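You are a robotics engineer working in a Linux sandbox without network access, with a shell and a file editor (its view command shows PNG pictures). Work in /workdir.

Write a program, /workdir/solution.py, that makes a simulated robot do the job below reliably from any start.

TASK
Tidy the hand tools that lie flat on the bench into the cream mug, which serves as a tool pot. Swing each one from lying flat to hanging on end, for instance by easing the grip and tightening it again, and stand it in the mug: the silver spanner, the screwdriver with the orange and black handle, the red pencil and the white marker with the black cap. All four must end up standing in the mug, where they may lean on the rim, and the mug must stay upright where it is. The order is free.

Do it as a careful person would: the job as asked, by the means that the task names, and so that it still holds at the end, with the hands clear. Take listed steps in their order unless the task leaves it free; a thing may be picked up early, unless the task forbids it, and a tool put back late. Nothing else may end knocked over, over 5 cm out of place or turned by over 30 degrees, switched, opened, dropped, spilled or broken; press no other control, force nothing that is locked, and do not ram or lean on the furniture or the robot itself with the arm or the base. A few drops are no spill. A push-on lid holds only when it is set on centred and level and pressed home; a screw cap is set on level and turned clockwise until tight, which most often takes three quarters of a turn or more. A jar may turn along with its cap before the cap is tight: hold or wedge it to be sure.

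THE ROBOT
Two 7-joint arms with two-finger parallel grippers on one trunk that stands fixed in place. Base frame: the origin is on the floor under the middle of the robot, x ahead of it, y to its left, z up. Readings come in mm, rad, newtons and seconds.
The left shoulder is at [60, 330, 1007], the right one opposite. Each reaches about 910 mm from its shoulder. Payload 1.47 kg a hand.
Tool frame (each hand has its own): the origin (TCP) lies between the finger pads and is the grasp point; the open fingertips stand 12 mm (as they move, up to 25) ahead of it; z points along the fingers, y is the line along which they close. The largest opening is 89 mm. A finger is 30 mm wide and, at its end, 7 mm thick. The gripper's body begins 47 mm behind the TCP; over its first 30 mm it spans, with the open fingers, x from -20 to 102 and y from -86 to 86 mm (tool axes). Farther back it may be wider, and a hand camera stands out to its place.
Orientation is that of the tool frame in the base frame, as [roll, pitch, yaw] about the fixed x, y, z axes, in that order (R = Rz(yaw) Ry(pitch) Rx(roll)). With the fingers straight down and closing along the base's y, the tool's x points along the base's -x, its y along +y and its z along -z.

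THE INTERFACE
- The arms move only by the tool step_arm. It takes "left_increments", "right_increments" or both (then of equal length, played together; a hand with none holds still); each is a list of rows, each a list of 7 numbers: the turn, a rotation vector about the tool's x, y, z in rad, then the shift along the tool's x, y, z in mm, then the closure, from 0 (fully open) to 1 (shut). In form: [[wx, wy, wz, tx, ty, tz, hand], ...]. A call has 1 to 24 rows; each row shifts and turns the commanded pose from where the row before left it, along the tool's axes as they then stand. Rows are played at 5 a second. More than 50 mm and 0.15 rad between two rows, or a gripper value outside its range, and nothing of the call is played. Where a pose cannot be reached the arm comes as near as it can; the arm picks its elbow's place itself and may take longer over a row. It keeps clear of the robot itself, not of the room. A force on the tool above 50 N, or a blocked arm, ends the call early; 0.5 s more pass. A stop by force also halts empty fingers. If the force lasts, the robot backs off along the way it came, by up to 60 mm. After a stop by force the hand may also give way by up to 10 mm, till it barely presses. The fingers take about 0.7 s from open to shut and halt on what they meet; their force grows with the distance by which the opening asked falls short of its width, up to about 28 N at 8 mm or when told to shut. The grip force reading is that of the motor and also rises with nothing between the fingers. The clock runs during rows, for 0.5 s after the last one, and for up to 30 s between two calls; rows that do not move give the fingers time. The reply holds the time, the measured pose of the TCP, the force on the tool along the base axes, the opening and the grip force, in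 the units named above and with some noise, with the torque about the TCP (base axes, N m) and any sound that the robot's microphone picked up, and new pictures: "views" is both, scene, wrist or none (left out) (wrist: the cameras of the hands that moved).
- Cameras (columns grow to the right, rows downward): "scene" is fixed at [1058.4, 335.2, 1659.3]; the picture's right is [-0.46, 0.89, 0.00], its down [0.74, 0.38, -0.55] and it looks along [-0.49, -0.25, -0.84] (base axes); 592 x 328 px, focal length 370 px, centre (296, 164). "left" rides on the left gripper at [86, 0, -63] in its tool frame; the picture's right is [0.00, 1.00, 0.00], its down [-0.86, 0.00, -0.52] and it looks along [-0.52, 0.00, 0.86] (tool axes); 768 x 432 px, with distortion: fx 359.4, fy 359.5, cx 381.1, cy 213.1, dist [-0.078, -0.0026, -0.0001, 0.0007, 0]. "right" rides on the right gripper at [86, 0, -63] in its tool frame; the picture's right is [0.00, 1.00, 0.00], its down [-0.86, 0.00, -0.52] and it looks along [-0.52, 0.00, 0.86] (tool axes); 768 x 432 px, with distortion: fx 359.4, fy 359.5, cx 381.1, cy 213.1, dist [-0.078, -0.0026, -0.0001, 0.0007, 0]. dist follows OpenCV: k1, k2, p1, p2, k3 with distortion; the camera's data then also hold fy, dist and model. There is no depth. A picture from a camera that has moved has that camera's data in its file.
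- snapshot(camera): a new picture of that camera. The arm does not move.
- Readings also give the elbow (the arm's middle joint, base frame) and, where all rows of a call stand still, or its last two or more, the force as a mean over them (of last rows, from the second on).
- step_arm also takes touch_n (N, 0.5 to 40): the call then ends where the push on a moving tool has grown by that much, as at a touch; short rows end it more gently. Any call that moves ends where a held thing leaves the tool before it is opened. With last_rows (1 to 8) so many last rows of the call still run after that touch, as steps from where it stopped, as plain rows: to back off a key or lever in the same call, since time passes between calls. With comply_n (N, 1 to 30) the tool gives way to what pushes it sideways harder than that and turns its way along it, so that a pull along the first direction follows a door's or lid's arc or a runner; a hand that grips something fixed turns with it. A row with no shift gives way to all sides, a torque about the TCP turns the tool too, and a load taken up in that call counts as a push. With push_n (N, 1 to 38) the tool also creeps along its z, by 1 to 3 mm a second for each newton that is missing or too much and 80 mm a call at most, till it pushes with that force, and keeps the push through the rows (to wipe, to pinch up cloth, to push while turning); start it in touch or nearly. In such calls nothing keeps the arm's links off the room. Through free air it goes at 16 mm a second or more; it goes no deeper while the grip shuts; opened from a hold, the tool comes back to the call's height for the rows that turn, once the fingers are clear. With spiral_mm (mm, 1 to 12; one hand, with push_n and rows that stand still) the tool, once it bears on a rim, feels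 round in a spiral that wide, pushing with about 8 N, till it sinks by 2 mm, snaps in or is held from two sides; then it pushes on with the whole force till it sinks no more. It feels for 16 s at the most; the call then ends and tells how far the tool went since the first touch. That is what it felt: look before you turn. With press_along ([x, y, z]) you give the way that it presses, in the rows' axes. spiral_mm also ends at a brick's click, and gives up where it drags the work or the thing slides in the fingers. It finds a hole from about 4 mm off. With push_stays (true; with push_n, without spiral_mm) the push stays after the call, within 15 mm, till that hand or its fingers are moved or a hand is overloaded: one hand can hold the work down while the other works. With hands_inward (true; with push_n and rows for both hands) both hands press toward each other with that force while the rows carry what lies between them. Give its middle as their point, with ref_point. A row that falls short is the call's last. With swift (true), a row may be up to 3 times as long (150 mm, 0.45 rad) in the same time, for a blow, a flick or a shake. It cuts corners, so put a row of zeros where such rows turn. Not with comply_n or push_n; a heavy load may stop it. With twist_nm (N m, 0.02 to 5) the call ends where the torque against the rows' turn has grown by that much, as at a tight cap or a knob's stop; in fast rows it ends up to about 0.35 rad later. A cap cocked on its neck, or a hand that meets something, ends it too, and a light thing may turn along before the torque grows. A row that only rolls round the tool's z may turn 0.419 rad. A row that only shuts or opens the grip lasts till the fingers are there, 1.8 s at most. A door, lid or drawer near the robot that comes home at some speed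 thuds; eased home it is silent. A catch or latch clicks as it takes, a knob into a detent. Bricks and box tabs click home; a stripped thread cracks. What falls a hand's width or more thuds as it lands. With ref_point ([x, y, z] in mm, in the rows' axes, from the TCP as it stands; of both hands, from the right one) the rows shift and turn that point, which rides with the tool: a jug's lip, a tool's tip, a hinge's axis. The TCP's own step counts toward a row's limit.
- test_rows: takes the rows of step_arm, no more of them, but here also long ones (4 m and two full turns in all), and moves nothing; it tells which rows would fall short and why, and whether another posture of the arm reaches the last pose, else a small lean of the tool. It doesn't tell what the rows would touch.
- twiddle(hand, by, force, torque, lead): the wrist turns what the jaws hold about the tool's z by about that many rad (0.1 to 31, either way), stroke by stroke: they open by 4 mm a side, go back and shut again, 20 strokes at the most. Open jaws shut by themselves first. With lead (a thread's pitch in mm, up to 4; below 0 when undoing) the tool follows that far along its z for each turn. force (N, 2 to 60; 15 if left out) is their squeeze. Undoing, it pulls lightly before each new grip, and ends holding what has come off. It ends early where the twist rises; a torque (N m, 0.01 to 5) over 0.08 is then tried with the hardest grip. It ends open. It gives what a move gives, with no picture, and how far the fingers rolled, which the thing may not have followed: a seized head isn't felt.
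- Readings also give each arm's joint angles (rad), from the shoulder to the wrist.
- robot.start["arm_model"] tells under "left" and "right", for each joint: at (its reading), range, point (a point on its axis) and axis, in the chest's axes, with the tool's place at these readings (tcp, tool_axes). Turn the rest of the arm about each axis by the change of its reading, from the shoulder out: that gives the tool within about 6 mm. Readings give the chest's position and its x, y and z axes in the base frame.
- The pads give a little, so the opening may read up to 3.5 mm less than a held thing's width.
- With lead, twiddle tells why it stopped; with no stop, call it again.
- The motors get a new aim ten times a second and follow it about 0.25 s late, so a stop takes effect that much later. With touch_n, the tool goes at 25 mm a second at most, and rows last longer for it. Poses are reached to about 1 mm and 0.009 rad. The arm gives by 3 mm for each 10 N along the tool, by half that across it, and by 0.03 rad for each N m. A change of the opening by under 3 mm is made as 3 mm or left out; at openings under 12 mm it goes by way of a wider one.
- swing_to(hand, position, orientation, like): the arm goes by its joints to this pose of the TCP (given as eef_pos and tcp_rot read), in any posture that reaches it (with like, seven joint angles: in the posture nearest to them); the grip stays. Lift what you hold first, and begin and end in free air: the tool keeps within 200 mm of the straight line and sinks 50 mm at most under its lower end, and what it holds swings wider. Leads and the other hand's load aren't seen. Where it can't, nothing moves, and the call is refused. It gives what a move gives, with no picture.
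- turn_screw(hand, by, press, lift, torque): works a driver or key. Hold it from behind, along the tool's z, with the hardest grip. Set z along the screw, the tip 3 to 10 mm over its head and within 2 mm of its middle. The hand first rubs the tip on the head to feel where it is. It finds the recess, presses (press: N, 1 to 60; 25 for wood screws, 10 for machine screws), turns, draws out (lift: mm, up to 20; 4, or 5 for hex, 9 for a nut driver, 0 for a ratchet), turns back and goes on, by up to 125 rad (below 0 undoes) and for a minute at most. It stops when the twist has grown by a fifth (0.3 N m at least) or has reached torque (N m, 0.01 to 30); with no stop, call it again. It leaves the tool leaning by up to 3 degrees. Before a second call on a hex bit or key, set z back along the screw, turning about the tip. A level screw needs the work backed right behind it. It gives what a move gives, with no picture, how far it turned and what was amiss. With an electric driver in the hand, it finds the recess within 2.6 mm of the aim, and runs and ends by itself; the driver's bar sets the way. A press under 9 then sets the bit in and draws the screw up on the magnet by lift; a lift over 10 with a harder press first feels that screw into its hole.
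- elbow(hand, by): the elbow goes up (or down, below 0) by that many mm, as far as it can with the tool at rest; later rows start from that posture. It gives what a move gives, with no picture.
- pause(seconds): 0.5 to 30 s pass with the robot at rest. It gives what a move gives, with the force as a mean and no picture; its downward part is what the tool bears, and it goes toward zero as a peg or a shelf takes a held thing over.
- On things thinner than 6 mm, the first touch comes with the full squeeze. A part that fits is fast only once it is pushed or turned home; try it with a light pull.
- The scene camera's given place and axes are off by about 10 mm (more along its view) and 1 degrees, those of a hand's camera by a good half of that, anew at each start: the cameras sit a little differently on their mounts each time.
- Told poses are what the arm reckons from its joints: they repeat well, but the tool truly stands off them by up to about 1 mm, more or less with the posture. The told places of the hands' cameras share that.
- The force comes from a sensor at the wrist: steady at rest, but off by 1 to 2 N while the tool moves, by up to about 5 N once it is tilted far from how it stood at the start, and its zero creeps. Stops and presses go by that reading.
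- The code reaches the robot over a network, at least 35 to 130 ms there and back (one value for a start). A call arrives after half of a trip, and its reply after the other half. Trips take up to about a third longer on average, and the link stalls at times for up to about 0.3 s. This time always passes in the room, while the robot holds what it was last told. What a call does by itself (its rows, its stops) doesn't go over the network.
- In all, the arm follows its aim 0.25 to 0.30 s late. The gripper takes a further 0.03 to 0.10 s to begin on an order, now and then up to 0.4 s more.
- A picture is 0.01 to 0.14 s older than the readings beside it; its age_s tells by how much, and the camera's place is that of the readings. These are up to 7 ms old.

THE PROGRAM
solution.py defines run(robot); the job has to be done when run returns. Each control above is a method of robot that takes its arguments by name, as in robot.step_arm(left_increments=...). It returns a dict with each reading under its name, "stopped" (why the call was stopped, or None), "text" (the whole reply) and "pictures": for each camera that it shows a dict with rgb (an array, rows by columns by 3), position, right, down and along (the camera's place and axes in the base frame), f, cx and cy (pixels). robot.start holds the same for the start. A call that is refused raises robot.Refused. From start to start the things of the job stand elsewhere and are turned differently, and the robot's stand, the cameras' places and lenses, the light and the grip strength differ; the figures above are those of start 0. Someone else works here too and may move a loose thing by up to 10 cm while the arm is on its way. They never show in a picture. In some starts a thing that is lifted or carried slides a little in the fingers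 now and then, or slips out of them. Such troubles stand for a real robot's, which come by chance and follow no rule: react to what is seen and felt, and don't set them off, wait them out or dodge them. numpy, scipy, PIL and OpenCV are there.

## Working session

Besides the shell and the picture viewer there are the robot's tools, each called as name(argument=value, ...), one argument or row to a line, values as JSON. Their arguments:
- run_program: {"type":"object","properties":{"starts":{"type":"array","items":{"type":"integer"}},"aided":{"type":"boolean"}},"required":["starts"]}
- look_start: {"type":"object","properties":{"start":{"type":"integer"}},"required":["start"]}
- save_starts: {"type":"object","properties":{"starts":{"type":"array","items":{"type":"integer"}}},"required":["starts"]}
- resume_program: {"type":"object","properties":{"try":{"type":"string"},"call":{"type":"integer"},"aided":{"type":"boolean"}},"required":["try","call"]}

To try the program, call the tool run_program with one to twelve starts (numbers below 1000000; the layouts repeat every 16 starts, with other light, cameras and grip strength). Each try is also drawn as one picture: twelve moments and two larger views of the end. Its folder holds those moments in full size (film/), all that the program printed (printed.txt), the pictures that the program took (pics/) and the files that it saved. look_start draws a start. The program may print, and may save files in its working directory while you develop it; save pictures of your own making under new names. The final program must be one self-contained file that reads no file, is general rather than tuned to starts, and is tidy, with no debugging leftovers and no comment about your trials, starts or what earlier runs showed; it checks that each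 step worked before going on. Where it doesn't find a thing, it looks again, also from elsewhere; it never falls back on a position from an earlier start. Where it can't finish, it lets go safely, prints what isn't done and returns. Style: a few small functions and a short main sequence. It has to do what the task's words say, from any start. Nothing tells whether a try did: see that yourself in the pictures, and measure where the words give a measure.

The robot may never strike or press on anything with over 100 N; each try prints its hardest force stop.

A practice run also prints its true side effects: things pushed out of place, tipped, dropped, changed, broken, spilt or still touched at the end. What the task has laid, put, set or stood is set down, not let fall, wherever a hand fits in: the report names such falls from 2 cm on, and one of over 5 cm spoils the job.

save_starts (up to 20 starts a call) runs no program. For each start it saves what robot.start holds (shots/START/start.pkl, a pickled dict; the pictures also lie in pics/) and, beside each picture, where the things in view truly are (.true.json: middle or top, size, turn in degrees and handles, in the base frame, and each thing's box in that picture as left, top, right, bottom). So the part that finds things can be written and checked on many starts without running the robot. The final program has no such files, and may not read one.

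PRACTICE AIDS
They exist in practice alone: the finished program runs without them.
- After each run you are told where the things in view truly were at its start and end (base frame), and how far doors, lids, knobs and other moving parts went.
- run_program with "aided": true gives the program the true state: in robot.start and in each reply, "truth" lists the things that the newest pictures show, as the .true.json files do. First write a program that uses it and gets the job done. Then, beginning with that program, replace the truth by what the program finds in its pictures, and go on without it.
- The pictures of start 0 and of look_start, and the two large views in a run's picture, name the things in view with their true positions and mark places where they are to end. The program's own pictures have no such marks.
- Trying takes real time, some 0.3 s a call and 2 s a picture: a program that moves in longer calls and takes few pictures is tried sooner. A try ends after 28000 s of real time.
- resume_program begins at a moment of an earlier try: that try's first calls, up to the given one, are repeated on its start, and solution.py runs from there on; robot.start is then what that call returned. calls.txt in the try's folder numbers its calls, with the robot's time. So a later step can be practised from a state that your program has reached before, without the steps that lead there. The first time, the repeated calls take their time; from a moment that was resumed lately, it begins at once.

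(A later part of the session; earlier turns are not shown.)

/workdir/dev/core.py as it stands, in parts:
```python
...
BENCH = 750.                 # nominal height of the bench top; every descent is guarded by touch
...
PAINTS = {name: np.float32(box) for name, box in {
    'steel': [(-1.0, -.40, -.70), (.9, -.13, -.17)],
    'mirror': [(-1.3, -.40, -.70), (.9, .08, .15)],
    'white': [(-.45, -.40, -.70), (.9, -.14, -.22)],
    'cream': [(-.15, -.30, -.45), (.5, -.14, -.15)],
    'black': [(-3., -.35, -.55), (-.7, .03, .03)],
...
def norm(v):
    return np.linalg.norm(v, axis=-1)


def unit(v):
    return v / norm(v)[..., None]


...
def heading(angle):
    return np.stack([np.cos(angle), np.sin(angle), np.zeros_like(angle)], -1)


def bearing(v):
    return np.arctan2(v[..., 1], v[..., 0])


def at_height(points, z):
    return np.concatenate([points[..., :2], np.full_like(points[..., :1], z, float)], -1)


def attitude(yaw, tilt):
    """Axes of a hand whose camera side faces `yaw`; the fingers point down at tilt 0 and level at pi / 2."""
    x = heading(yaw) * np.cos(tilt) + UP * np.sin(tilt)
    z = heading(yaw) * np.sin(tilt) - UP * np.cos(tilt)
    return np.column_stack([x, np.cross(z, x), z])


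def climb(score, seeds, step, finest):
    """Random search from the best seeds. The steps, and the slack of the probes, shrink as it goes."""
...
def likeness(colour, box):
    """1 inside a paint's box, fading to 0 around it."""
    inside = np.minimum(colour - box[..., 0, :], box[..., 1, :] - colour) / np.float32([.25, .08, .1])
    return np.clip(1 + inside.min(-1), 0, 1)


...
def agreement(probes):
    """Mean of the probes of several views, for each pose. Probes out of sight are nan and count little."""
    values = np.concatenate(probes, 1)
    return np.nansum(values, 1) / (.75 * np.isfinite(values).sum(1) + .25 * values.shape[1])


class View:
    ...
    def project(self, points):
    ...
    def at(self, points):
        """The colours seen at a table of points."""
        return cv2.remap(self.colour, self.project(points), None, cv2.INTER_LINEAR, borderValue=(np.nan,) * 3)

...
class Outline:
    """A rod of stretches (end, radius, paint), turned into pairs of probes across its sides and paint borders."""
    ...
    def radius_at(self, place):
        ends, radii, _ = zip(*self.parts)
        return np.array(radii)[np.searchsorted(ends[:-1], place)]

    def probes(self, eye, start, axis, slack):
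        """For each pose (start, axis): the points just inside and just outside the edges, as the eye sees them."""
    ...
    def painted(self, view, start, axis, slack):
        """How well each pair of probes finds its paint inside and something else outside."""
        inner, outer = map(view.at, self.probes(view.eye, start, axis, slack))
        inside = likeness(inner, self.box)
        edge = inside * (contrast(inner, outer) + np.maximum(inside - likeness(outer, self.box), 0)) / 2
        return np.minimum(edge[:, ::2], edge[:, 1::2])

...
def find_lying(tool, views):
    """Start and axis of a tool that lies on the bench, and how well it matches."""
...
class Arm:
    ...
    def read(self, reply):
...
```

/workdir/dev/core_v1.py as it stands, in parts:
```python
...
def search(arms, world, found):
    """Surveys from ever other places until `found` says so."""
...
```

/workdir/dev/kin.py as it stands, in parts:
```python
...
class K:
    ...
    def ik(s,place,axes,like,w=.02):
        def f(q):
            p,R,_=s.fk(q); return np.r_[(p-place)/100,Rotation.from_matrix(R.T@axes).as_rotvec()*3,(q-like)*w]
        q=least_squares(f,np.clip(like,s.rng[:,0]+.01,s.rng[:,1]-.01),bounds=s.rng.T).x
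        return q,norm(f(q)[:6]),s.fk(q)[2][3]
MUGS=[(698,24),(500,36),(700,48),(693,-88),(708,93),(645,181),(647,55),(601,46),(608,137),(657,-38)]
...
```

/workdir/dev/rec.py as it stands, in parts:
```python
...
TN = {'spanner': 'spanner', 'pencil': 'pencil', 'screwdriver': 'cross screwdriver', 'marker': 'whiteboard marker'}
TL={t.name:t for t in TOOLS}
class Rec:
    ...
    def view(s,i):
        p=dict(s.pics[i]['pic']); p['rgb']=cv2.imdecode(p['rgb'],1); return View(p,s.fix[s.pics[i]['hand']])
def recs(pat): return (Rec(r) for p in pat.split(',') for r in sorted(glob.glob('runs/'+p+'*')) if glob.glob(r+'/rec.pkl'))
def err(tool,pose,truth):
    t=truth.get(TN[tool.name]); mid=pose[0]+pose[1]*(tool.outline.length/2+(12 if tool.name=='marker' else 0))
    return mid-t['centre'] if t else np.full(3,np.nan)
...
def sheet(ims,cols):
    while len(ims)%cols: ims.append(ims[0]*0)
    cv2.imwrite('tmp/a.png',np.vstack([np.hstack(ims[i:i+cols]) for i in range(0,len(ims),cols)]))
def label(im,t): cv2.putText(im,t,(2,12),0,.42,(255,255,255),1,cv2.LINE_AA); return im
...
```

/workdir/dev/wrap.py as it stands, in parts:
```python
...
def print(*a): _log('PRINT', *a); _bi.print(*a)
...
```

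```bash
cd /workdir; grep -n -B6 -A1 'slipped' runs/008_start3/log.txt | cut -c1-170; grep -h -B1 'slipped' runs/008_start1[1-4]/log.txt | cut -c1-170
cat > dev/t4.py <<'E'
from rec import *
import collections
T=TL[sys.argv[1]]; O=T.outline; acc=[]; ins=[]; cols=[]
for R in recs('008,007'):
    c=[c for c in R.calls if c['kind']=='lying' and c['tool']==T.name and len(c['ids'])==4][:2]
    c=min(c,key=lambda c:np.nan_to_num(norm(err(T,c['r'][0],c['truth'])),nan=999)-30*c['r'][1])
    vs=[R.view(i) for i in c['ids']]; s,a=c['r'][0]
    p=np.array([O.painted(v,s[None],a[None],1.9)[0] for v in vs]); acc.append(np.nanmean(p,0))
    col=np.array([v.at(O.probes(v.eye,s[None],a[None],1.9)[0])[0] for v in vs]); cols.append(col)
    ins.append(np.nanmean(likeness(col,O.box),0).reshape(-1,2).min(1))
    print(R.name,'%.2f'%c['r'][1],(acc[-1]*100).round().astype(int))
print('place',O.place[::2,0]); print('way',O.way[::2,0])
print('mean',(np.nanmean(acc,0)*100).round()); print('inside',(np.nanmean(ins,0)*100).round())
np.set_printoptions(precision=2)
C=np.concatenate(cols).reshape(-1,len(O.place)//2,2,3)
for k in range(C.shape[1]): print(O.place[2*k,0].round(),O.way[2*k,0],np.nanpercentile(C[:,k].reshape(-1,3),[10,50,90],axis=0).T.round(2).tolist())
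E
python3 dev/t4.py screwdriver 2>&1 | sed 's/\([0-9]\.[0-9][0-9]\)[0-9]*/\1/g'
```

```text
193-179  317.1 find_mug [49] 0.59 [499.3  35.2 750. ] err [-0.7 -1.4] (0.1s)
194-180  319.2       step_ l [466 218 991] w 13.3 q [ 0.3  0.1 -0.6  2.4  1.5  1.8 -2.6] elb 1290 F [-1.  2. -3.]  
195-181  319.2 find_held spanner [49, 50] 0.28 reach 125 pivot -1 depth 24 mid [470. 194. 954.] ax [ -0.   2. 100.] err [ 1.9 -3.2  1.1] (0.4s)
196-182  320.5       step_ l [471 192 989] w 15.1 q [ 0.3  0.1 -0.6  2.4  1.5  1.7 -2.5] elb 1293 F [-1.  2. -4.]  
197-183  320.5 find_held spanner [49, 51] 0.21 reach 141 pivot -9 depth -2 mid [472. 186. 937.] ax [-2. 14. 99.] err [  4.6 -13.    1.9] (0.5s)
198-184  322.0       step_ l [463 236 991] w 5.5 q [ 0.2  0.1 -0.7  2.4  1.4  1.8 -2.6] elb 1291 F [-1.  2. -3.]  
199:184  322.0 PRINT spanner: it slipped out of the fingers
200-185  325.2       step_ l [ 400  330 1100] w 5.5 q [-0.4 -0.9  0.2  2.5  0.5  1.1 -0.7] elb 1234 F [-1.  1. -2.]  
--
266-261  459.2       step_ r [ 406 -199  820] w 19.7 q [-0.2 -0.1  0.5  2.6  0.4  0.6  1.4] elb 1303 F [-1.  0.  0.]  
267-262  461.1       step_ r [ 405 -197  785] w 19.7 q [-0.2  0.   0.5  2.6  0.4  0.5  1.4] elb 1298 F [-1.  0.  0.]  
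268-263  463.1       step_ r [ 405 -197  777] w 19.7 q [-0.2  0.1  0.5  2.6  0.4  0.4  1.4] elb 1296 F [-1. -0.  1.] STOP stopped in row 6 (right hand): the force on the 
269-264  465.1       step_ r [ 405 -197  777] w 6.1 q [-0.2  0.1  0.5  2.6  0.4  0.4  1.4] elb 1296 F [-1.  0.  0.]  
270-264  465.1 plan_carry [array([ 405., -197.,  830.]), array([ 405., -197.,  830.]), array([ 481., -204.,  830.])] (0.0s)
271-265  466.4       step_ r [ 408 -198  830] w 0.0 q [-0.2 -0.1  0.5  2.6  0.4  0.7  1.3] elb 1303 F [-1.  0.  0.] STOP stopped in row 5 (right hand): the held thing lef
272:265  466.4 PRINT screwdriver: it slipped out of the fingers
273-266  468.1       step_ r [ 409 -208 1010] w 0.0 q [-0.2 -0.4  0.4  2.3  0.4  1.3  1.3] elb 1295 F [-1.  0.  0.]  
143  251.8       step_ l [565 290 928] w 0.0 q [-0.5  0.2  0.4  2.   0.6  1.1 -1.9] elb 1283 F [ 1.  2. -1.] STOP stopped in row 5 (left hand): the held thing left the to
143  251.8 PRINT spanner: it slipped out of the fingers
--
 73  141.7       step_ r [ 561 -192  931] w 0.0 q [-2.5 -0.2  2.5  1.9  0.6  1.1 -1.9] elb 1282 F [ 0. -0. -0.] STOP stopped in row 6 (right hand): the held thing left th
 73  141.7 PRINT screwdriver: it slipped out of the fingers
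--
113  212.2       step_ r [ 563 -196  975] w 0.0 q [-2.6 -0.3  2.4  2.   1.3  1.5 -2.2] elb 1279 F [ 0.  0. -0.] STOP stopped in row 11 (right hand): the held thing left t
113  212.2 PRINT screwdriver: it slipped out of the fingers
--
169  307.3       step_ l [616 270 830] w 0.0 q [ 0.4  0.5 -0.3  1.8  0.2  0.8 -1.5] elb 1245 F [ 1. -0.  0.] STOP stopped in row 5 (left hand): the held thing left the to
169  307.3 PRINT spanner: it slipped out of the fingers
/workdir/dev/t4.py:8: RuntimeWarning: Mean of empty slice
  p=np.array([O.painted(v,s[None],a[None],1.9)[0] for v in vs]); acc.append(np.nanmean(p,0))
/workdir/dev/t4.py:10: RuntimeWarning: Mean of empty slice
  ins.append(np.nanmean(likeness(col,O.box),0).reshape(-1,2).min(1))
/workdir/dev/t4.py:11: RuntimeWarning: invalid value encountered in cast
  print(R.name,'%.2f'%c['r'][1],(acc[-1]*100).round().astype(int))
008_start10 0.34 [36  8  1 30 47 38 14 57 72 33 50 83 61 74 91 53 44 40 31 43 40 34 13 43 23  9 15  6]
008_start11 0.47 [27 11  0  4 45 42 51 44  0 37 44 93 48 54 78 51 74 79 74 66 80 82 82 59 59 64 71 14]
008_start12 0.43 [31 11  4 20 62 53 63 67 28 45 46 77 67 73 90 47 56 77 73 69 45 48 45 52 40  0  0  1]
008_start13 0.46 [18 15  1  0 55 62 70 68 21 78 61 70 76 86 91 20 77 69 68 62 64 59 56 75  0 24  1  0]
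008_start14 0.35 [20 17  0 24 74 62 60 52  0 63 55 77 59 61 93 47 47 44 42 50 42 16 15 34 21  0  0  0]
008_start15 0.40 [67 17  0 21 54 54 35 35 67 63 48 87 49 45 72 44 46 47 47 47 47 48 48 40 48  0  0  0]
008_start2 0.47 [75 11 15  6 55 64 56 69 80 48 60 74 57 56 91 43 58 62 64 67 66 62 62 65 50  5  0  4]
008_start3 0.27 [ 0  5  0  0 19 20 21 10  0 54 14 93 26 25 92 36 62 47 86 73 48 46 40 72 19  0  0  0]
008_start5 0.41 [75 13  0 29 63 64 59 71 53 58 68 93 59 57 93 59 37 45 30 23 35 40 39 46 50  0  0  0]
008_start7 0.44 [41  1  0 91 57 31 53 56 91 45 42 96 74 55 95 45 88 80 80 61 61 49 49 55 41  9  0 16]
008_start8 0.33 [-9223372036854775808 -9223372036854775808 -9223372036854775808 -9223372036854775808                   62                   65                   74                   70 -9223372036854775808                   59
                   77                   94                   56                   47                   95                   55                   43                   64                   46                   35
                   42                   17                   21                   22                   50                   34                   18                   19]
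008_start9 0.43 [68 11  0  0 75 61 62 66 34 45 62 92 47 55 87 46 60 67 66 62 46 55 53 47 46 42 32  1]
007_start0 0.40 [46 15  0 53 57 44 38 56 66 59 31 87 23 23 68 35 45 46 45 48 58 58 64 38 41 35 45  0]
007_start1 0.42 [20 17  0 28 57 66 74 80 14 62 77 93 62 75 74 57 53 70 46 26 32 45 41 64 36 19 20  0]
007_start4 0.47 [19 18  0  0 54 75 73 75 23 57 78 94 73 78 79 76 60 62 59 74 71 69 53 78 29 12  8  0]
007_start6 0.56 [49 19  0 37 36 48 49 51 52 36 43 93 56 49 69 83 91 86 90 89 88 88 73 70 83 30 60 22]
place [  4.5  13.5   0.   18.   23.2  33.8  44.2  54.8  18.   65.2  75.8  81.   87.5 100.5  81.  107.  113.1 125.2 137.4 149.5 161.6 173.8 185.9 107.  192.  198.8 192.  205.5]
way [ 0.  0. -1.  1.  0.  0.  0.  0. -1.  0.  0.  1.  0.  0. -1.  1.  0.  0.  0.  0.  0.  0.  0. -1.  1.  0. -1.  1.]
mean [40. 12.  1. 23. 55. 53. 53. 58. 40. 53. 53. 87. 56. 57. 85. 50. 59. 62. 59. 56. 54. 51. 47. 54. 40. 18. 17.  5.]
inside [65. 83.  4. 42. 83. 90. 86. 88. 48. 98. 82. 95. 96. 93. 95. 75. 77. 79. 76. 74. 75. 71. 69. 72. 58. 34. 28. 15.]
4.0 0.0 [[-0.44, -0.3, -0.23], [0.05, 0.15, 0.25], [0.01, 0.08, 0.19]]
14.0 0.0 [[-0.74, -0.4, -0.27], [0.16, 0.26, 0.32], [-0.01, 0.15, 0.26]]
0.0 -1.0 [[-0.47, -0.25, -0.13], [0.01, 0.03, 0.08], [-0.02, 0.0, 0.05]]
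18.0 1.0 [[-1.62, -0.45, -0.13], [0.14, 0.22, 0.43], [-0.11, 0.04, 0.8]]
23.0 0.0 [[-1.31, -1.06, -0.85], [-0.12, -0.05, 0.01], [-0.13, -0.02, 0.07]]
34.0 0.0 [[-1.29, -1.08, -0.89], [-0.12, -0.06, -0.02], [-0.15, -0.04, 0.04]]
44.0 0.0 [[-1.34, -1.09, -0.93], [-0.11, -0.06, -0.01], [-0.11, -0.03, 0.06]]
55.0 0.0 [[-1.35, -1.1, -0.9], [-0.09, -0.05, -0.01], [-0.08, -0.02, 0.06]]
18.0 -1.0 [[-1.04, -0.72, -0.29], [-0.12, 0.01, 0.23], [-0.26, -0.16, 0.11]]
65.0 0.0 [[-1.43, -1.2, -0.99], [-0.16, -0.12, -0.07], [-0.24, -0.14, -0.04]]
76.0 0.0 [[-1.37, -1.12, -0.87], [-0.07, -0.03, 0.01], [-0.07, -0.0, 0.08]]
81.0 1.0 [[-0.91, -0.83, -0.73], [-0.17, -0.1, 0.01], [-0.27, -0.2, -0.11]]
88.0 0.0 [[-0.55, -0.4, -0.28], [0.22, 0.26, 0.32], [0.09, 0.16, 0.26]]
100.0 0.0 [[-0.57, -0.43, -0.31], [0.24, 0.28, 0.33], [0.13, 0.2, 0.28]]
81.0 -1.0 [[-0.27, -0.15, -0.09], [0.13, 0.17, 0.2], [-0.11, -0.06, 0.0]]
107.0 1.0 [[-0.6, -0.48, -0.35], [0.05, 0.21, 0.29], [-0.03, 0.1, 0.21]]
113.0 0.0 [[-0.6, -0.32, -0.04], [-0.18, -0.15, -0.09], [-0.41, -0.25, -0.12]]
125.0 0.0 [[-0.51, -0.26, 0.03], [-0.18, -0.15, -0.09], [-0.41, -0.26, -0.11]]
137.0 0.0 [[-0.53, -0.27, 0.05], [-0.18, -0.15, -0.08], [-0.42, -0.27, -0.11]]
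150.0 0.0 [[-0.43, -0.19, 0.07], [-0.18, -0.15, -0.07], [-0.41, -0.29, -0.11]]
162.0 0.0 [[-0.39, -0.15, 0.09], [-0.19, -0.15, -0.07], [-0.43, -0.29, -0.13]]
174.0 0.0 [[-0.42, -0.15, 0.11], [-0.18, -0.15, -0.06], [-0.43, -0.3, -0.11]]
186.0 0.0 [[-0.42, -0.16, 0.12], [-0.19, -0.15, -0.05], [-0.43, -0.31, -0.09]]
107.0 -1.0 [[-0.65, -0.32, -0.0], [-0.19, -0.14, -0.06], [-0.42, -0.28, -0.13]]
192.0 1.0 [[-0.98, -0.38, -0.04], [-0.18, -0.13, -0.02], [-0.39, -0.23, 0.03]]
199.0 0.0 [[-1.51, -1.24, -0.51], [-0.1, -0.01, 0.04], [-0.08, 0.06, 0.28]]
192.0 -1.0 [[-1.5, -1.21, -0.39], [-0.12, -0.02, 0.02], [-0.12, 0.07, 0.23]]
206.0 1.0 [[-1.34, -0.49, -0.09], [-0.1, -0.01, 0.03], [-0.09, -0.01, 0.18]]
```

```bash
cd /workdir; cat > dev/t5.py <<'E'
from rec import *
T=TL[sys.argv[1]]; ims=[]
for R in recs(sys.argv[2]):
    for c in [c for c in R.calls if c['kind']=='lying' and c['tool']==T.name and len(c['ids'])==1][:1]+[c for c in R.calls if c['kind']=='lying' and c['tool']==T.name and len(c['ids'])==4][1:2]:
      for i in c['ids'][:3]:
        v=R.view(i); t=c['truth'][TN[T.name]]; s,a=c['r'][0]
        side=unit(np.cross(a,v.eye-s)); g=s+a*np.arange(-20,230,.5)[None,:,None]+side*np.arange(-25,25,.5)[:,None,None]
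        im=cv2.remap(v.picture['rgb'][...,::-1].copy(),v.project(g),None,cv2.INTER_CUBIC)
        for x in np.arange(0,T.outline.length,1.):
            for w in (-1,1): im[int(50+2*w*T.outline.radius_at(x)),int(40+2*x)]=(255,0,0)
        ims.append(label(im,'%s %d %.2f'%(R.name,i,c['r'][1])))
sheet(ims,4)
E
python3 dev/t5.py screwdriver 008_start3,008_start10,008_start12,008_start14,008_start9,008_start8,007_start6,007_start0
```

```text
(no output)
```

View /workdir/tmp/a.png

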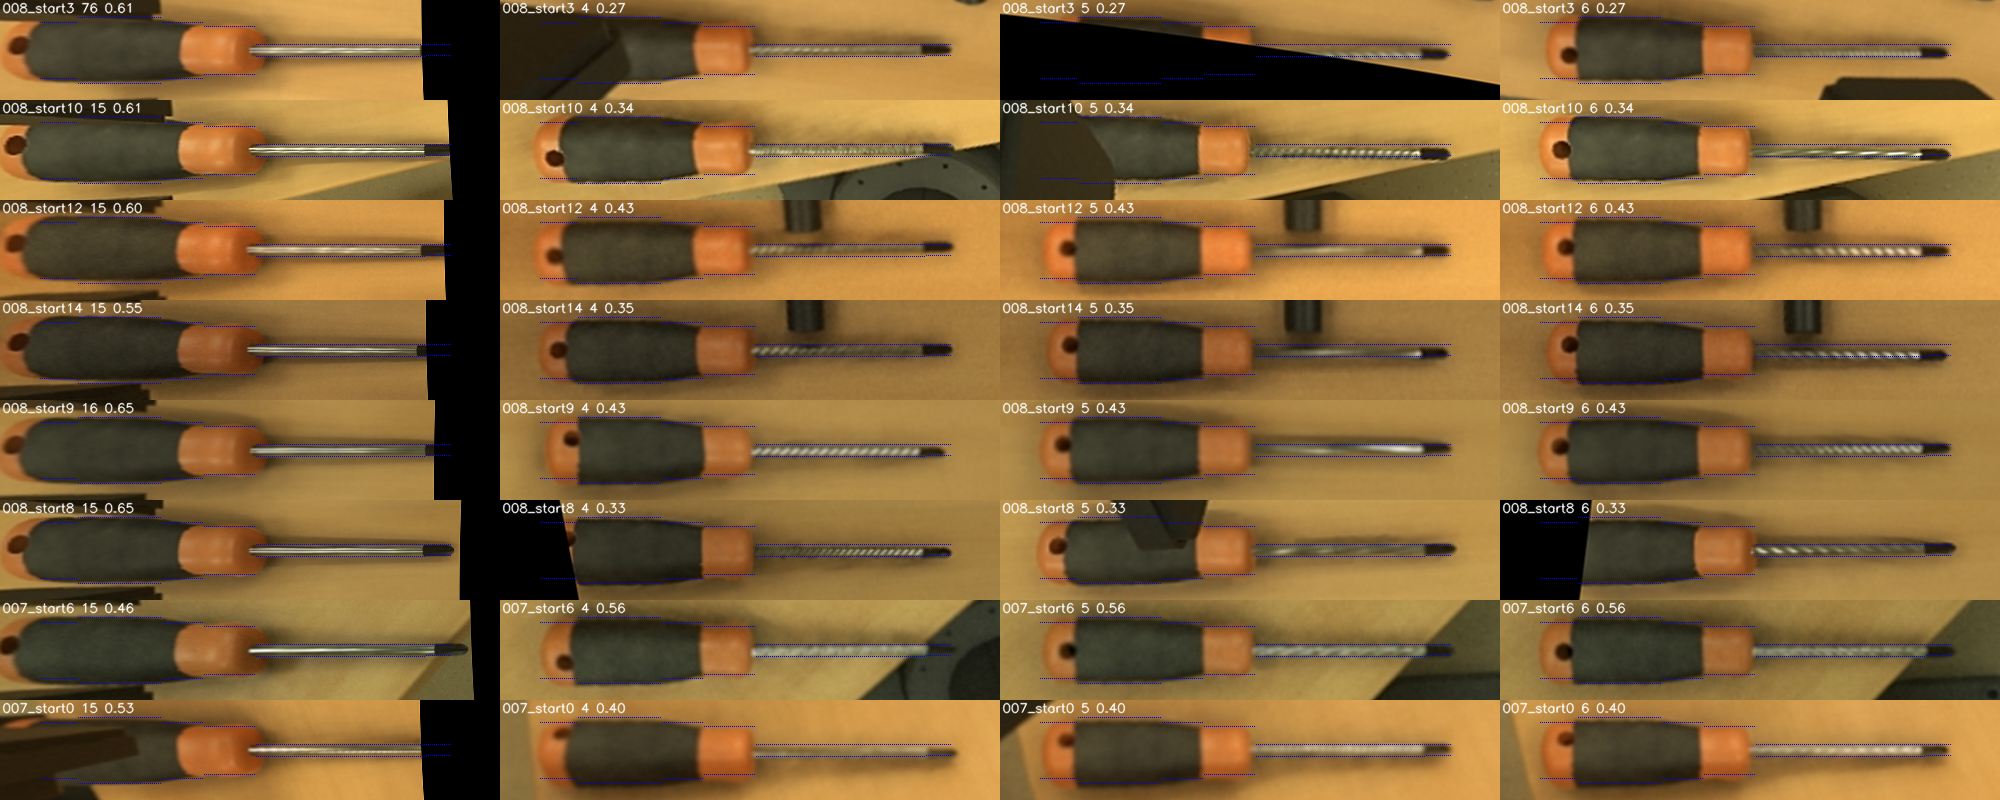

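```bash
cd /workdir; cat > dev/t6.py <<'E'
from rec import *
import core, dataclasses
T=TL['screwdriver']; sets=[]
for R in recs('008,007'):
    cs=[c for c in R.calls if c['kind']=='lying' and c['tool']==T.name]
    s=[c for c in cs if len(c['ids'])==4][:2]; h=[c for c in cs if len(c['ids'])==1][:1]
    for c in s+h:
        e=norm(err(T,c['r'][0],c['truth'])); sets.append((R.name,len(c['ids']),R.pics[c['ids'][0]]['hand'],[R.view(i) for i in c['ids']],c['r'][0] if e<12 else None,c['truth']))
def local(O,vs,pose):
    z=BENCH+O.thickness/2
    P=lambda x:(at_height(x,z)-heading(x[...,2])*O.length/2,heading(x[...,2]))
    sc=lambda x,sl:agreement([O.painted(v,*P(x),sl) for v in vs])
    m=pose[0]+pose[1]*O.length/2; b,val=climb(sc,np.array([[m[0],m[1],bearing(pose[1])]]),np.array([2.5,2.5,.02]),1.6)
    return P(b),val
PAINTS['rubber']=np.float32([(-3,-.35,-.55),(-.65,.08,.14)])
PAINTS['steel2']=np.float32([(-1.0,-.40,-.70),(.9,-.09,-.10)])
V={'old':T.outline,
'taper':Outline(31,(18,13,'orange'),(60,15.7,'black'),(81,13.8,'black'),(107,12.3,'orange'),(192,3,'steel'),(205.5,2.8,'black')),
'rubber':Outline(31,(18,13,'orange'),(60,15.7,'rubber'),(81,13.8,'rubber'),(107,12.3,'orange'),(192,3,'steel'),(205.5,2.8,'rubber')),
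'rub+st':Outline(31,(18,13,'orange'),(60,15.7,'rubber'),(81,13.8,'rubber'),(107,12.3,'orange'),(192,3,'steel2'),(205.5,2.8,'rubber')),
'none':Outline(31,(16,13,None),(60,15.7,'rubber'),(81,13.8,'rubber'),(107,12.3,'orange'),(192,3,'steel'),(205.5,2.8,None)),
}
for k,O in V.items():
    for n,hand in ((4,'right'),(1,'right')):
        r=[(local(O,vs,p),t) for nm,m,h,vs,p,t in sets if m==n and h==hand and p is not None]
        print(k,n,np.sort([round(x[0][1]*100) for x in r]),'along',np.array([err(T,x[0][0],x[1])@x[0][0][1] for x in r]).round(0))
    tool=dataclasses.replace(T,outline=O); f=[]
    for nm,m,h,vs,p,t in sets:
        if m==4 and h=='left':
            pose,val=find_lying(tool,vs)
            if not norm(err(T,pose,t))<15: f.append(round(val*100))
    print('   false',np.sort(f))
E
python3 dev/t6.py
```

```text
old 4 [27 33 34 35 40 40 41 42 43 43 44 46 47 47 47 56] along [-1. -3. -3. -2. -2. -1. -3. -2. -2. -2. -2. -1. -3. -3. -3. -2.]
old 1 [46 47 50 56 58 60 60 61 61 61 61 62 63 65 66] along [-2. -2. -1. -4. -1. -0. -6. -2. -1. -1. -1. -0. -2. -4. -9.]
   false [12 15 17 18 18 19]
taper 4 [29 33 35 36 40 40 41 41 42 42 44 46 47 48 48 55] along [-1. -4. -4. -4. -2. -1. -3. -2. -3. -2. -1. -1. -3. -3. -3. -1.]
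taper 1 [48 48 51 56 56 56 58 58 60 60 61 62 63 64 66] along [-2. -2. -3. -4. -3. -1. -6. -2. -1.  1. -1. -1. -3. -4. -9.]
   false [15 16 16 18]
rubber 4 [30 35 37 38 39 41 42 44 45 45 47 47 47 49 49 57] along [-1. -3. -3. -2. -2. -1. -3. -1. -2. -2. -1. -2. -3. -3. -3. -1.]
rubber 1 [47 49 50 54 55 55 56 56 57 58 59 60 62 63 65] along [-2. -2. -3. -4. -3. -1. -6. -1. -1.  1. -1. -1. -3. -4. -8.]
   false [13 16 16 17 18]
rub+st 4 [37 40 42 45 47 50 51 51 52 52 53 53 53 54 55 58] along [-1. -3. -3. -4. -3. -1. -3. -2. -3. -2. -1. -1. -3. -3. -3. -1.]
rub+st 1 [45 49 51 55 56 56 57 57 57 58 59 62 62 63 66] along [-2. -2. -3. -4. -3. -2. -6. -1. -0.  1. -1. -1. -3. -4. -8.]
   false [17 17 18 19]
none 4 [38 41 42 42 43 45 46 47 50 53 53 55 56 56 57 62] along [-2. -3. -3. -3. -2. -2. -3. -2. -2. -2. -1. -1. -3. -3. -3. -0.]
none 1 [57 60 62 63 64 65 66 66 68 68 70 72 73 73 75] along [-2. -2. -2. -4. -1. -1. -6. -1. -1.  1. -0. -0. -3. -4. -8.]
   false [14 17 18 20 23]
```

```bash
cd /workdir; python3 - <<'E'
s=open('dev/t6.py').read()
a=s.index("V={"); b=s.index("for k,O in V")
s=s[:a]+"""V={
'none+st2':Outline(31,(16,13,None),(60,15.7,'black'),(81,13.8,'black'),(107,12.3,'orange'),(192,3,'steel2'),(205.5,2.8,None)),
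'none+st2+rub':Outline(31,(16,13,None),(60,15.7,'rubber'),(81,13.8,'rubber'),(107,12.3,'orange'),(192,3,'steel2'),(205.5,2.8,None)),
'none+mir':Outline(31,(16,13,None),(60,15.7,'rubber'),(81,13.8,'rubber'),(107,12.3,'orange'),(192,3,'mirror'),(205.5,2.8,None)),
'none+st2+tip':Outline(31,(16,13,None),(60,15.7,'rubber'),(81,13.8,'rubber'),(107,12.3,'orange'),(192,3,'steel2'),(204,2.5,'rubber')),
}
"""+s[b:]
open('dev/t6.py','w').write(s)
E
python3 dev/t6.py; for t in marker pencil spanner; do echo $t; cat runs/008*/log.txt runs/007*/log.txt | grep "find_lying $t" | python3 -c "
import sys,re,numpy as np
T={1:[],4:[]};F={1:[],4:[]}
for l in sys.stdin:
    m=re.search(r'\[([\d, ]+)\] ([\d.]+) .*err \[(.*?)\]',l)
    if not m: continue
    n=len(m[1].split(',')); e=np.linalg.norm([float(x) for x in m[3].split()])
    (T if e<12 else F)[n].append(round(float(m[2])*100))
for n in (4,1): print(n,'true',sorted(T[n])[:30],'false',sorted(F[n])[-12:])
"; done
```

```text
none+st2 4 [45 48 50 51 55 55 57 57 58 61 61 61 64 64 65 66] along [-2. -3. -4. -4. -2. -2. -3. -2. -3. -2. -1. -1. -3. -3. -3. -1.]
none+st2 1 [56 59 63 67 67 68 69 70 72 73 74 74 75 75 76] along [-2. -2. -3. -4.  0. -1. -6. -1. -1.  0. -0. -0. -2. -4. -8.]
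   false [20 22 22]
none+st2+rub 4 [43 46 49 51 55 55 55 56 56 61 61 63 64 64 65 65] along [-2. -3. -3. -4. -2. -2. -3. -2. -3. -2. -1. -1. -3. -3. -3. -1.]
none+st2+rub 1 [58 58 62 66 66 66 66 67 68 69 71 72 74 74 75] along [-2. -2. -3. -5. -0. -2. -6. -1. -1.  0. -1. -0. -3. -4. -8.]
   false [17 21 22 22]
none+mir 4 [33 35 39 41 42 42 43 44 44 44 46 48 48 49 51 52] along [-2. -4. -4. -4. -2. -2. -4. -2. -3. -1. -1. -2. -3. -3. -3. -2.]
none+mir 1 [42 46 47 48 49 50 50 53 53 55 55 56 58 59 59] along [-3. -3. -3. -5. -1. -2. -6. -2. -2.  0. -1. -0. -3. -5. -8.]
   false [11 11 13 13 14 15 15 18 19 21]
none+st2+tip 4 [41 42 46 47 52 53 53 54 57 57 58 60 60 61 62 62] along [-2. -3. -4. -3. -2. -1. -3. -2. -3. -1. -1. -1. -3. -3. -3. -1.]
none+st2+tip 1 [54 56 57 65 66 67 67 67 68 68 71 72 72 75 75] along [-2. -2. -3. -5. -0. -2. -6. -1. -1.  0. -0. -0. -3. -4. -8.]
   false [19 19 20 20]
marker
4 true [24, 36, 41, 42, 43, 44, 45, 48, 51, 63, 63, 63, 66, 67, 68, 68, 68, 70, 70, 71, 74, 78, 78, 79, 80] false [9, 10, 12, 13, 13, 13, 14, 14, 14, 16, 18, 21]
1 true [83, 84, 84, 86, 87, 87, 87, 88, 88, 89, 89, 90, 90, 90, 90, 92] false []
pencil
4 true [13, 13, 15, 25, 28, 28, 29, 37, 42, 47, 51, 54, 55, 56, 58, 59, 63, 63, 63, 63, 64, 64, 66, 69, 70, 71, 73, 73, 73, 75] false [6, 7, 7, 7, 9, 10, 14, 44]
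1 true [67, 76, 83, 84, 85, 89, 90, 91, 93, 94, 94, 94, 94, 94, 95, 95, 95, 96, 96, 96] false []
spanner
4 true [7, 15, 16, 19, 21, 22, 24, 24, 30, 35, 36, 38, 40, 42, 43, 43, 44, 48, 50, 50, 51, 51, 51, 52, 52, 52, 53, 53, 53, 54] false [15, 15, 15, 15, 18, 18, 19, 19, 19, 19, 26, 27]
1 true [62, 62, 63, 63, 64, 64, 65, 66, 66, 67, 67, 68, 68, 68, 69, 69, 69, 69, 70, 70, 73] false []
```

```bash
cd /workdir; cat > dev/t7.py <<'E'
from rec import *
ims=[]; g=at_height(np.dstack(np.meshgrid(np.arange(1000,250,-2.5),np.arange(700,-600,-2.5),indexing='ij')),BENCH)
for R in recs('008,007'):
    vs=[R.view(i) for i in range(8)]
    st=np.array([np.where(np.isfinite(v.at(g)[...,:1]),cv2.remap(v.picture['rgb'][...,::-1].astype('float32'),v.project(g),None,1),np.nan) for v in vs])
    im=np.nan_to_num(np.nanmedian(st,0)).astype('uint8').copy()
    mug=[c for c in R.calls if c['kind']=='mug'][0]['r'][0]
    px=lambda p:(int((700-p[1])/2.5),int((1000-p[0])/2.5))
    for side in (1,-1):
        tw=bearing(mug-[60,330*side,0])-.8*side
        for t in (0,-.25,.25):
            for d in (280,230,330): cv2.circle(im,px(mug-heading(tw+t)*d),3 if t==0 and d==280 else 1,(255,0,0),-1)
    ims.append(label(im,R.name))
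sheet(ims,4)
E
python3 dev/t7.py 2>/dev/null
```

```text
(no output)
```

View /workdir/tmp/a.png

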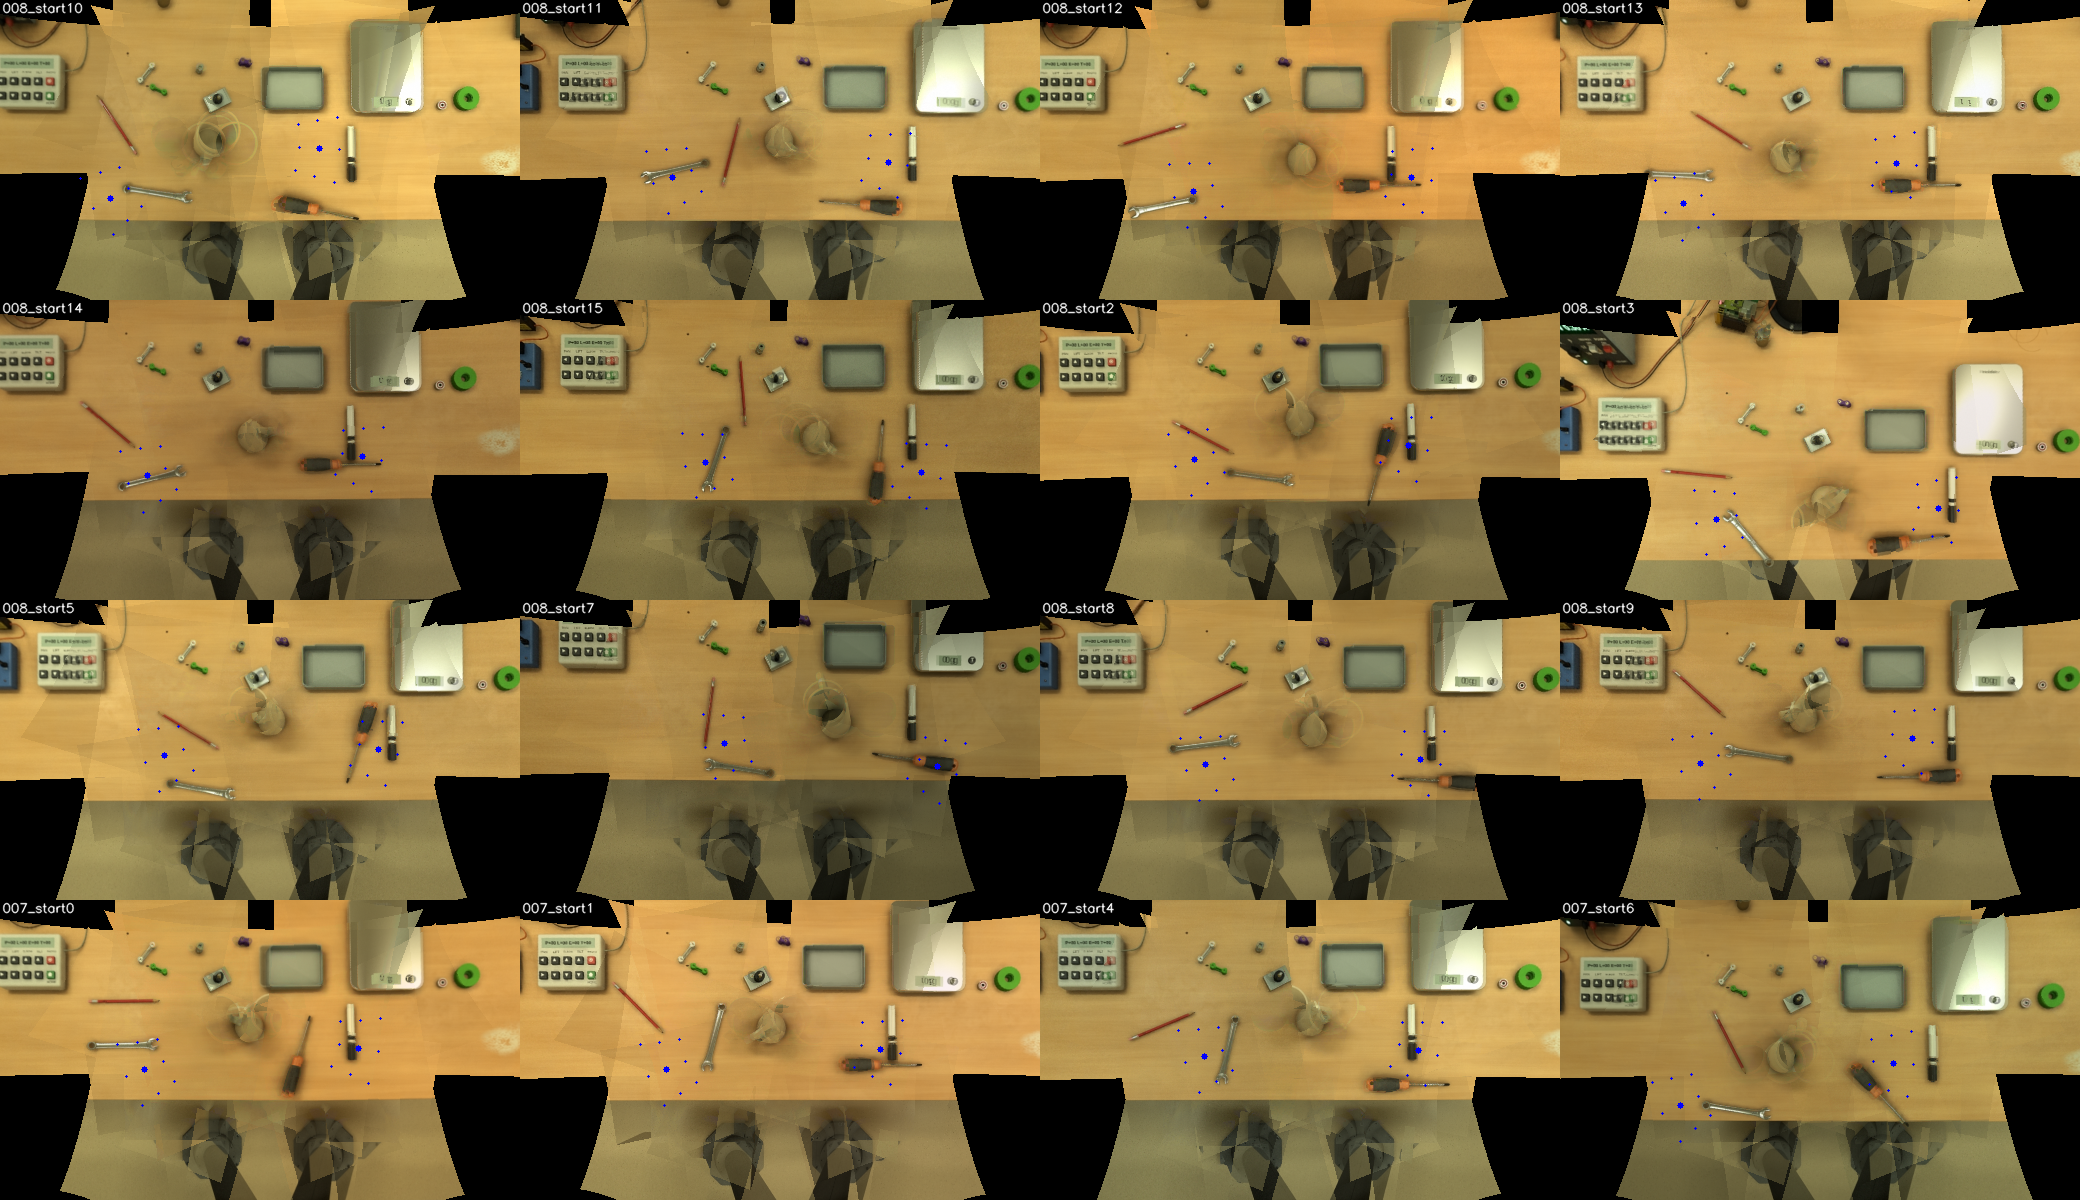

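```bash
cd /workdir; cat > dev/k2.py <<'E'
from kin import *
for h in ('left','right'):
    k=K(h); print(h,k.rng.T)
    for m in MUGS:
        mug=np.array([*m,BENCH]); tw=bearing(mug-k.shoulder)-.8*k.side; out=[]
        for dx,d,z in ((-30,280,180),(-30,240,180),(-30,165,240),(0,0,130)):
            q,e,el=k.ik(mug+(dx,d*k.side,z),attitude(tw,np.pi/2),np.array([.1,.1,-.3,2.2,1.4,1.6,-2.3]))
            out.append('%s %.2f %d'%(q.round(1),e,el[2]))
        print(m,' | '.join(out))
E
python3 dev/k2.py; grep -h -A1 'elbow' runs/008_start{10,13,7}/log.txt | grep -A1 -E 'elbow . \[ ?[0-9]+ +-?[0-9]+ +890' | cut -c1-130 | head -40
```

```text
left [[-3.05 -2.02 -3.05 -0.05 -3.05 -1.66 -3.05]
 [ 3.05  2.06  3.05  3.16  3.05  3.11  3.05]]
(698, 24) [-0.2  0.7 -0.3  1.7  1.6  1.7 -2.4] 0.00 1188 | [-0.1  0.7 -0.2  1.8  1.7  1.7 -2.4] 0.00 1197 | [ 0.   0.5 -0.2  1.9  1.8  1.5 -2.4] 0.00 1234 | [ 0.2  0.8 -0.1  1.6  2.   1.3 -2.5] 0.00 1163
(500, 36) [-0.2  0.4 -0.4  2.2  1.3  1.9 -2.7] 0.00 1252 | [-0.1  0.4 -0.4  2.3  1.3  1.8 -2.7] 0.00 1261 | [ 0.   0.1 -0.4  2.4  1.5  1.7 -2.6] 0.00 1292 | [ 0.3  0.5 -0.1  2.3  1.9  1.5 -2.8] 0.00 1243
(700, 48) [-0.2  0.8 -0.3  1.7  1.6  1.7 -2.4] 0.00 1186 | [-0.1  0.7 -0.3  1.7  1.7  1.7 -2.4] 0.00 1196 | [ 0.   0.5 -0.2  1.9  1.8  1.6 -2.4] 0.00 1234 | [ 0.2  0.8 -0.1  1.7  2.   1.3 -2.5] 0.00 1168
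(693, -88) [-0.   0.7 -0.2  1.7  1.7  1.7 -2.4] 0.00 1191 | [ 0.   0.7 -0.2  1.7  1.7  1.6 -2.4] 0.00 1195 | [ 0.2  0.6 -0.1  1.8  1.8  1.5 -2.3] 0.00 1223 | [ 0.3  1.  -0.   1.4  2.   1.2 -2.4] 0.00 1126
(708, 93) [-0.3  0.8 -0.3  1.6  1.7  1.8 -2.4] 0.00 1179 | [-0.2  0.7 -0.3  1.7  1.7  1.7 -2.4] 0.00 1190 | [-0.   0.5 -0.3  1.8  1.8  1.6 -2.4] 0.00 1232 | [ 0.2  0.8 -0.1  1.7  2.   1.4 -2.5] 0.00 1174
(645, 181) [-0.4  0.7 -0.4  1.8  1.6  1.9 -2.5] 0.00 1195 | [-0.3  0.7 -0.4  1.9  1.6  1.8 -2.5] 0.00 1209 | [-0.1  0.4 -0.4  2.1  1.7  1.7 -2.4] 0.00 1255 | [ 0.1  0.6 -0.2  2.1  2.   1.5 -2.7] 0.00 1216
(647, 55) [-0.2  0.7 -0.3  1.8  1.6  1.8 -2.5] 0.00 1208 | [-0.2  0.6 -0.3  1.9  1.6  1.7 -2.5] 0.00 1218 | [ 0.   0.4 -0.3  2.   1.7  1.6 -2.4] 0.00 1255 | [ 0.2  0.7 -0.1  1.9  2.   1.4 -2.6] 0.00 1196
(601, 46) [-0.2  0.6 -0.3  2.   1.5  1.8 -2.6] 0.00 1225 | [-0.1  0.5 -0.3  2.1  1.5  1.8 -2.6] 0.00 1234 | [ 0.   0.3 -0.3  2.2  1.6  1.6 -2.5] 0.00 1270 | [ 0.2  0.6 -0.1  2.   2.   1.4 -2.7] 0.00 1213
(608, 137) [-0.3  0.6 -0.4  1.9  1.5  1.9 -2.5] 0.00 1214 | [-0.3  0.6 -0.4  2.   1.6  1.8 -2.6] 0.00 1226 | [-0.1  0.3 -0.4  2.2  1.6  1.7 -2.5] 0.00 1268 | [ 0.1  0.6 -0.2  2.1  2.   1.5 -2.7] 0.00 1225
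(657, -38) [-0.1  0.7 -0.2  1.8  1.6  1.7 -2.5] 0.00 1208 | [-0.   0.6 -0.2  1.9  1.7  1.7 -2.5] 0.00 1214 | [ 0.1  0.5 -0.2  1.9  1.7  1.5 -2.4] 0.00 1245 | [ 0.3  0.8 -0.1  1.7  2.   1.3 -2.5] 0.00 1167
right [[-3.05 -2.02 -3.05 -0.05 -3.05 -1.66 -3.05]
 [ 3.05  2.06  3.05  3.16  3.05  3.11  3.05]]
(698, 24) [-0.1  0.7 -0.2  1.7  1.7  1.7 -2.4] 0.00 1190 | [-0.1  0.7 -0.2  1.7  1.7  1.6 -2.4] 0.00 1197 | [ 0.1  0.5 -0.2  1.8  1.8  1.5 -2.4] 0.00 1230 | [ 0.3  0.9 -0.1  1.5  2.   1.3 -2.5] 0.00 1148
(500, 36) [-0.1  0.4 -0.3  2.3  1.3  1.8 -2.7] 0.00 1257 | [-0.   0.4 -0.3  2.3  1.4  1.8 -2.7] 0.00 1263 | [ 0.1  0.1 -0.3  2.4  1.6  1.6 -2.5] 0.00 1289 | [ 0.3  0.5 -0.   2.2  1.9  1.4 -2.7] 0.00 1229
(700, 48) [-0.1  0.7 -0.2  1.7  1.7  1.7 -2.4] 0.00 1189 | [-0.   0.7 -0.2  1.7  1.7  1.6 -2.4] 0.00 1194 | [ 0.1  0.6 -0.2  1.8  1.8  1.5 -2.3] 0.00 1226 | [ 0.3  0.9 -0.   1.5  2.   1.3 -2.5] 0.00 1138
(693, -88) [-0.3  0.8 -0.3  1.7  1.6  1.8 -2.4] 0.00 1186 | [-0.2  0.7 -0.3  1.8  1.7  1.7 -2.4] 0.00 1198 | [-0.   0.5 -0.3  1.9  1.7  1.6 -2.4] 0.00 1239 | [ 0.2  0.8 -0.1  1.8  2.   1.4 -2.6] 0.00 1181
(708, 93) [-0.   0.8 -0.2  1.6  1.7  1.6 -2.4] 0.00 1183 | [ 0.   0.7 -0.2  1.7  1.7  1.6 -2.4] 0.00 1187 | [ 0.2  0.6 -0.1  1.7  1.8  1.5 -2.3] 0.00 1215 | [ 0.3  1.  -0.   1.3  2.   1.2 -2.4] 0.00 1112
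(645, 181) [ 0.1  0.7 -0.2  1.8  1.7  1.6 -2.5] 0.00 1206 | [ 0.2  0.7 -0.1  1.8  1.7  1.6 -2.5] 0.00 1206 | [ 0.3  0.6 -0.1  1.8  1.8  1.4 -2.4] 0.00 1227 | [ 0.5  1.   0.   1.3  1.9  1.2 -2.4] 0.00 1109
(647, 55) [-0.1  0.6 -0.2  1.9  1.6  1.7 -2.5] 0.00 1213 | [-0.   0.6 -0.2  1.9  1.7  1.7 -2.5] 0.00 1218 | [ 0.1  0.5 -0.2  2.   1.7  1.5 -2.4] 0.00 1248 | [ 0.3  0.8 -0.   1.7  2.   1.3 -2.5] 0.00 1167
(601, 46) [-0.1  0.6 -0.3  2.   1.5  1.8 -2.6] 0.00 1229 | [-0.   0.5 -0.3  2.1  1.6  1.7 -2.6] 0.00 1235 | [ 0.1  0.3 -0.2  2.1  1.7  1.6 -2.5] 0.00 1264 | [ 0.3  0.7 -0.   1.9  2.   1.4 -2.6] 0.00 1192
(608, 137) [ 0.   0.6 -0.2  2.   1.6  1.7 -2.5] 0.00 1225 | [ 0.1  0.6 -0.2  2.   1.6  1.6 -2.5] 0.00 1227 | [ 0.2  0.4 -0.1  2.   1.7  1.5 -2.4] 0.00 1251 | [ 0.4  0.9 -0.   1.6  2.   1.3 -2.5] 0.00 1155
(657, -38) [-0.2  0.7 -0.3  1.8  1.6  1.8 -2.5] 0.00 1206 | [-0.1  0.6 -0.3  1.9  1.6  1.7 -2.5] 0.00 1215 | [ 0.   0.4 -0.3  2.   1.7  1.6 -2.4] 0.00 1251 | [ 0.2  0.7 -0.1  1.8  2.   1.4 -2.6] 0.00 1188
143  266.9       elbow l [524 389 890] w 13.1 q [-2.5 -0.1  2.3  2.2  0.1  0.9 -1.7] elb 1293 F [ 0. -0. -1.]  
144  270.1       step_ l [515 406 990] w 13.1 q [-2.9 -0.5  2.   2.2  1.6  2.1 -2.5] elb 1249 F [ 1. -1. -1.]  
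--
 72  146.2       elbow r [ 592 -101  890] w 6.1 q [ 0.1  0.5  0.4  1.7 -0.4  1.1 -1.2] elb 1243 F [ 1.  0. -0.]  
 73  149.5       step_ r [ 591 -111  994] w 6.1 q [-0.8  0.5  0.9  2.   1.2  1.1 -2.2] elb 1246 F [-1. -0. -2.]  
--
112  214.9       elbow l [507 356 890] w 7.0 q [-0.8  0.   0.7  2.2 -0.   0.9 -1.6] elb 1298 F [-0.  0. -1.]  
113  218.4       step_ l [ 499  375 1013] w 7.0 q [-1.2  0.2  0.5  2.3  1.3  1.7 -2.5] elb 1283 F [ 2. -2. -1.]  
--
 71  132.3       elbow r [ 599 -308  890] w 5.9 q [ 2.9 -0.4 -2.7  1.8 -0.4  1.  -1.2] elb 1264 F [ 0.  0. -1.]  
 72  135.5       step_ r [ 596 -317  994] w 5.9 q [ 1.9 -0.4 -2.2  2.1  1.2  1.2 -2.3] elb 1259 F [ 0.  0. -1.]  
--
136  240.2       elbow l [649 148 890] w 6.6 q [ 0.5  0.6 -0.3  1.5  0.2  1.1 -1.6] elb 1223 F [ 0.  1. -1.]  
137  243.4       step_ l [645 169 991] w 6.6 q [-0.2  0.5  0.   1.8  1.6  1.5 -2.4] elb 1232 F [ 0.  0. -1.]  
--
173  296.0       elbow l [647 149 890] w 13.3 q [ 0.4  0.6 -0.2  1.5  0.1  1.1 -1.5] elb 1228 F [-0.  0. -1.]  
174  299.2       step_ l [645 169 992] w 13.3 q [-0.3  0.5  0.2  1.8  1.6  1.5 -2.4] elb 1233 F [ 0.  0. -2.]  
```

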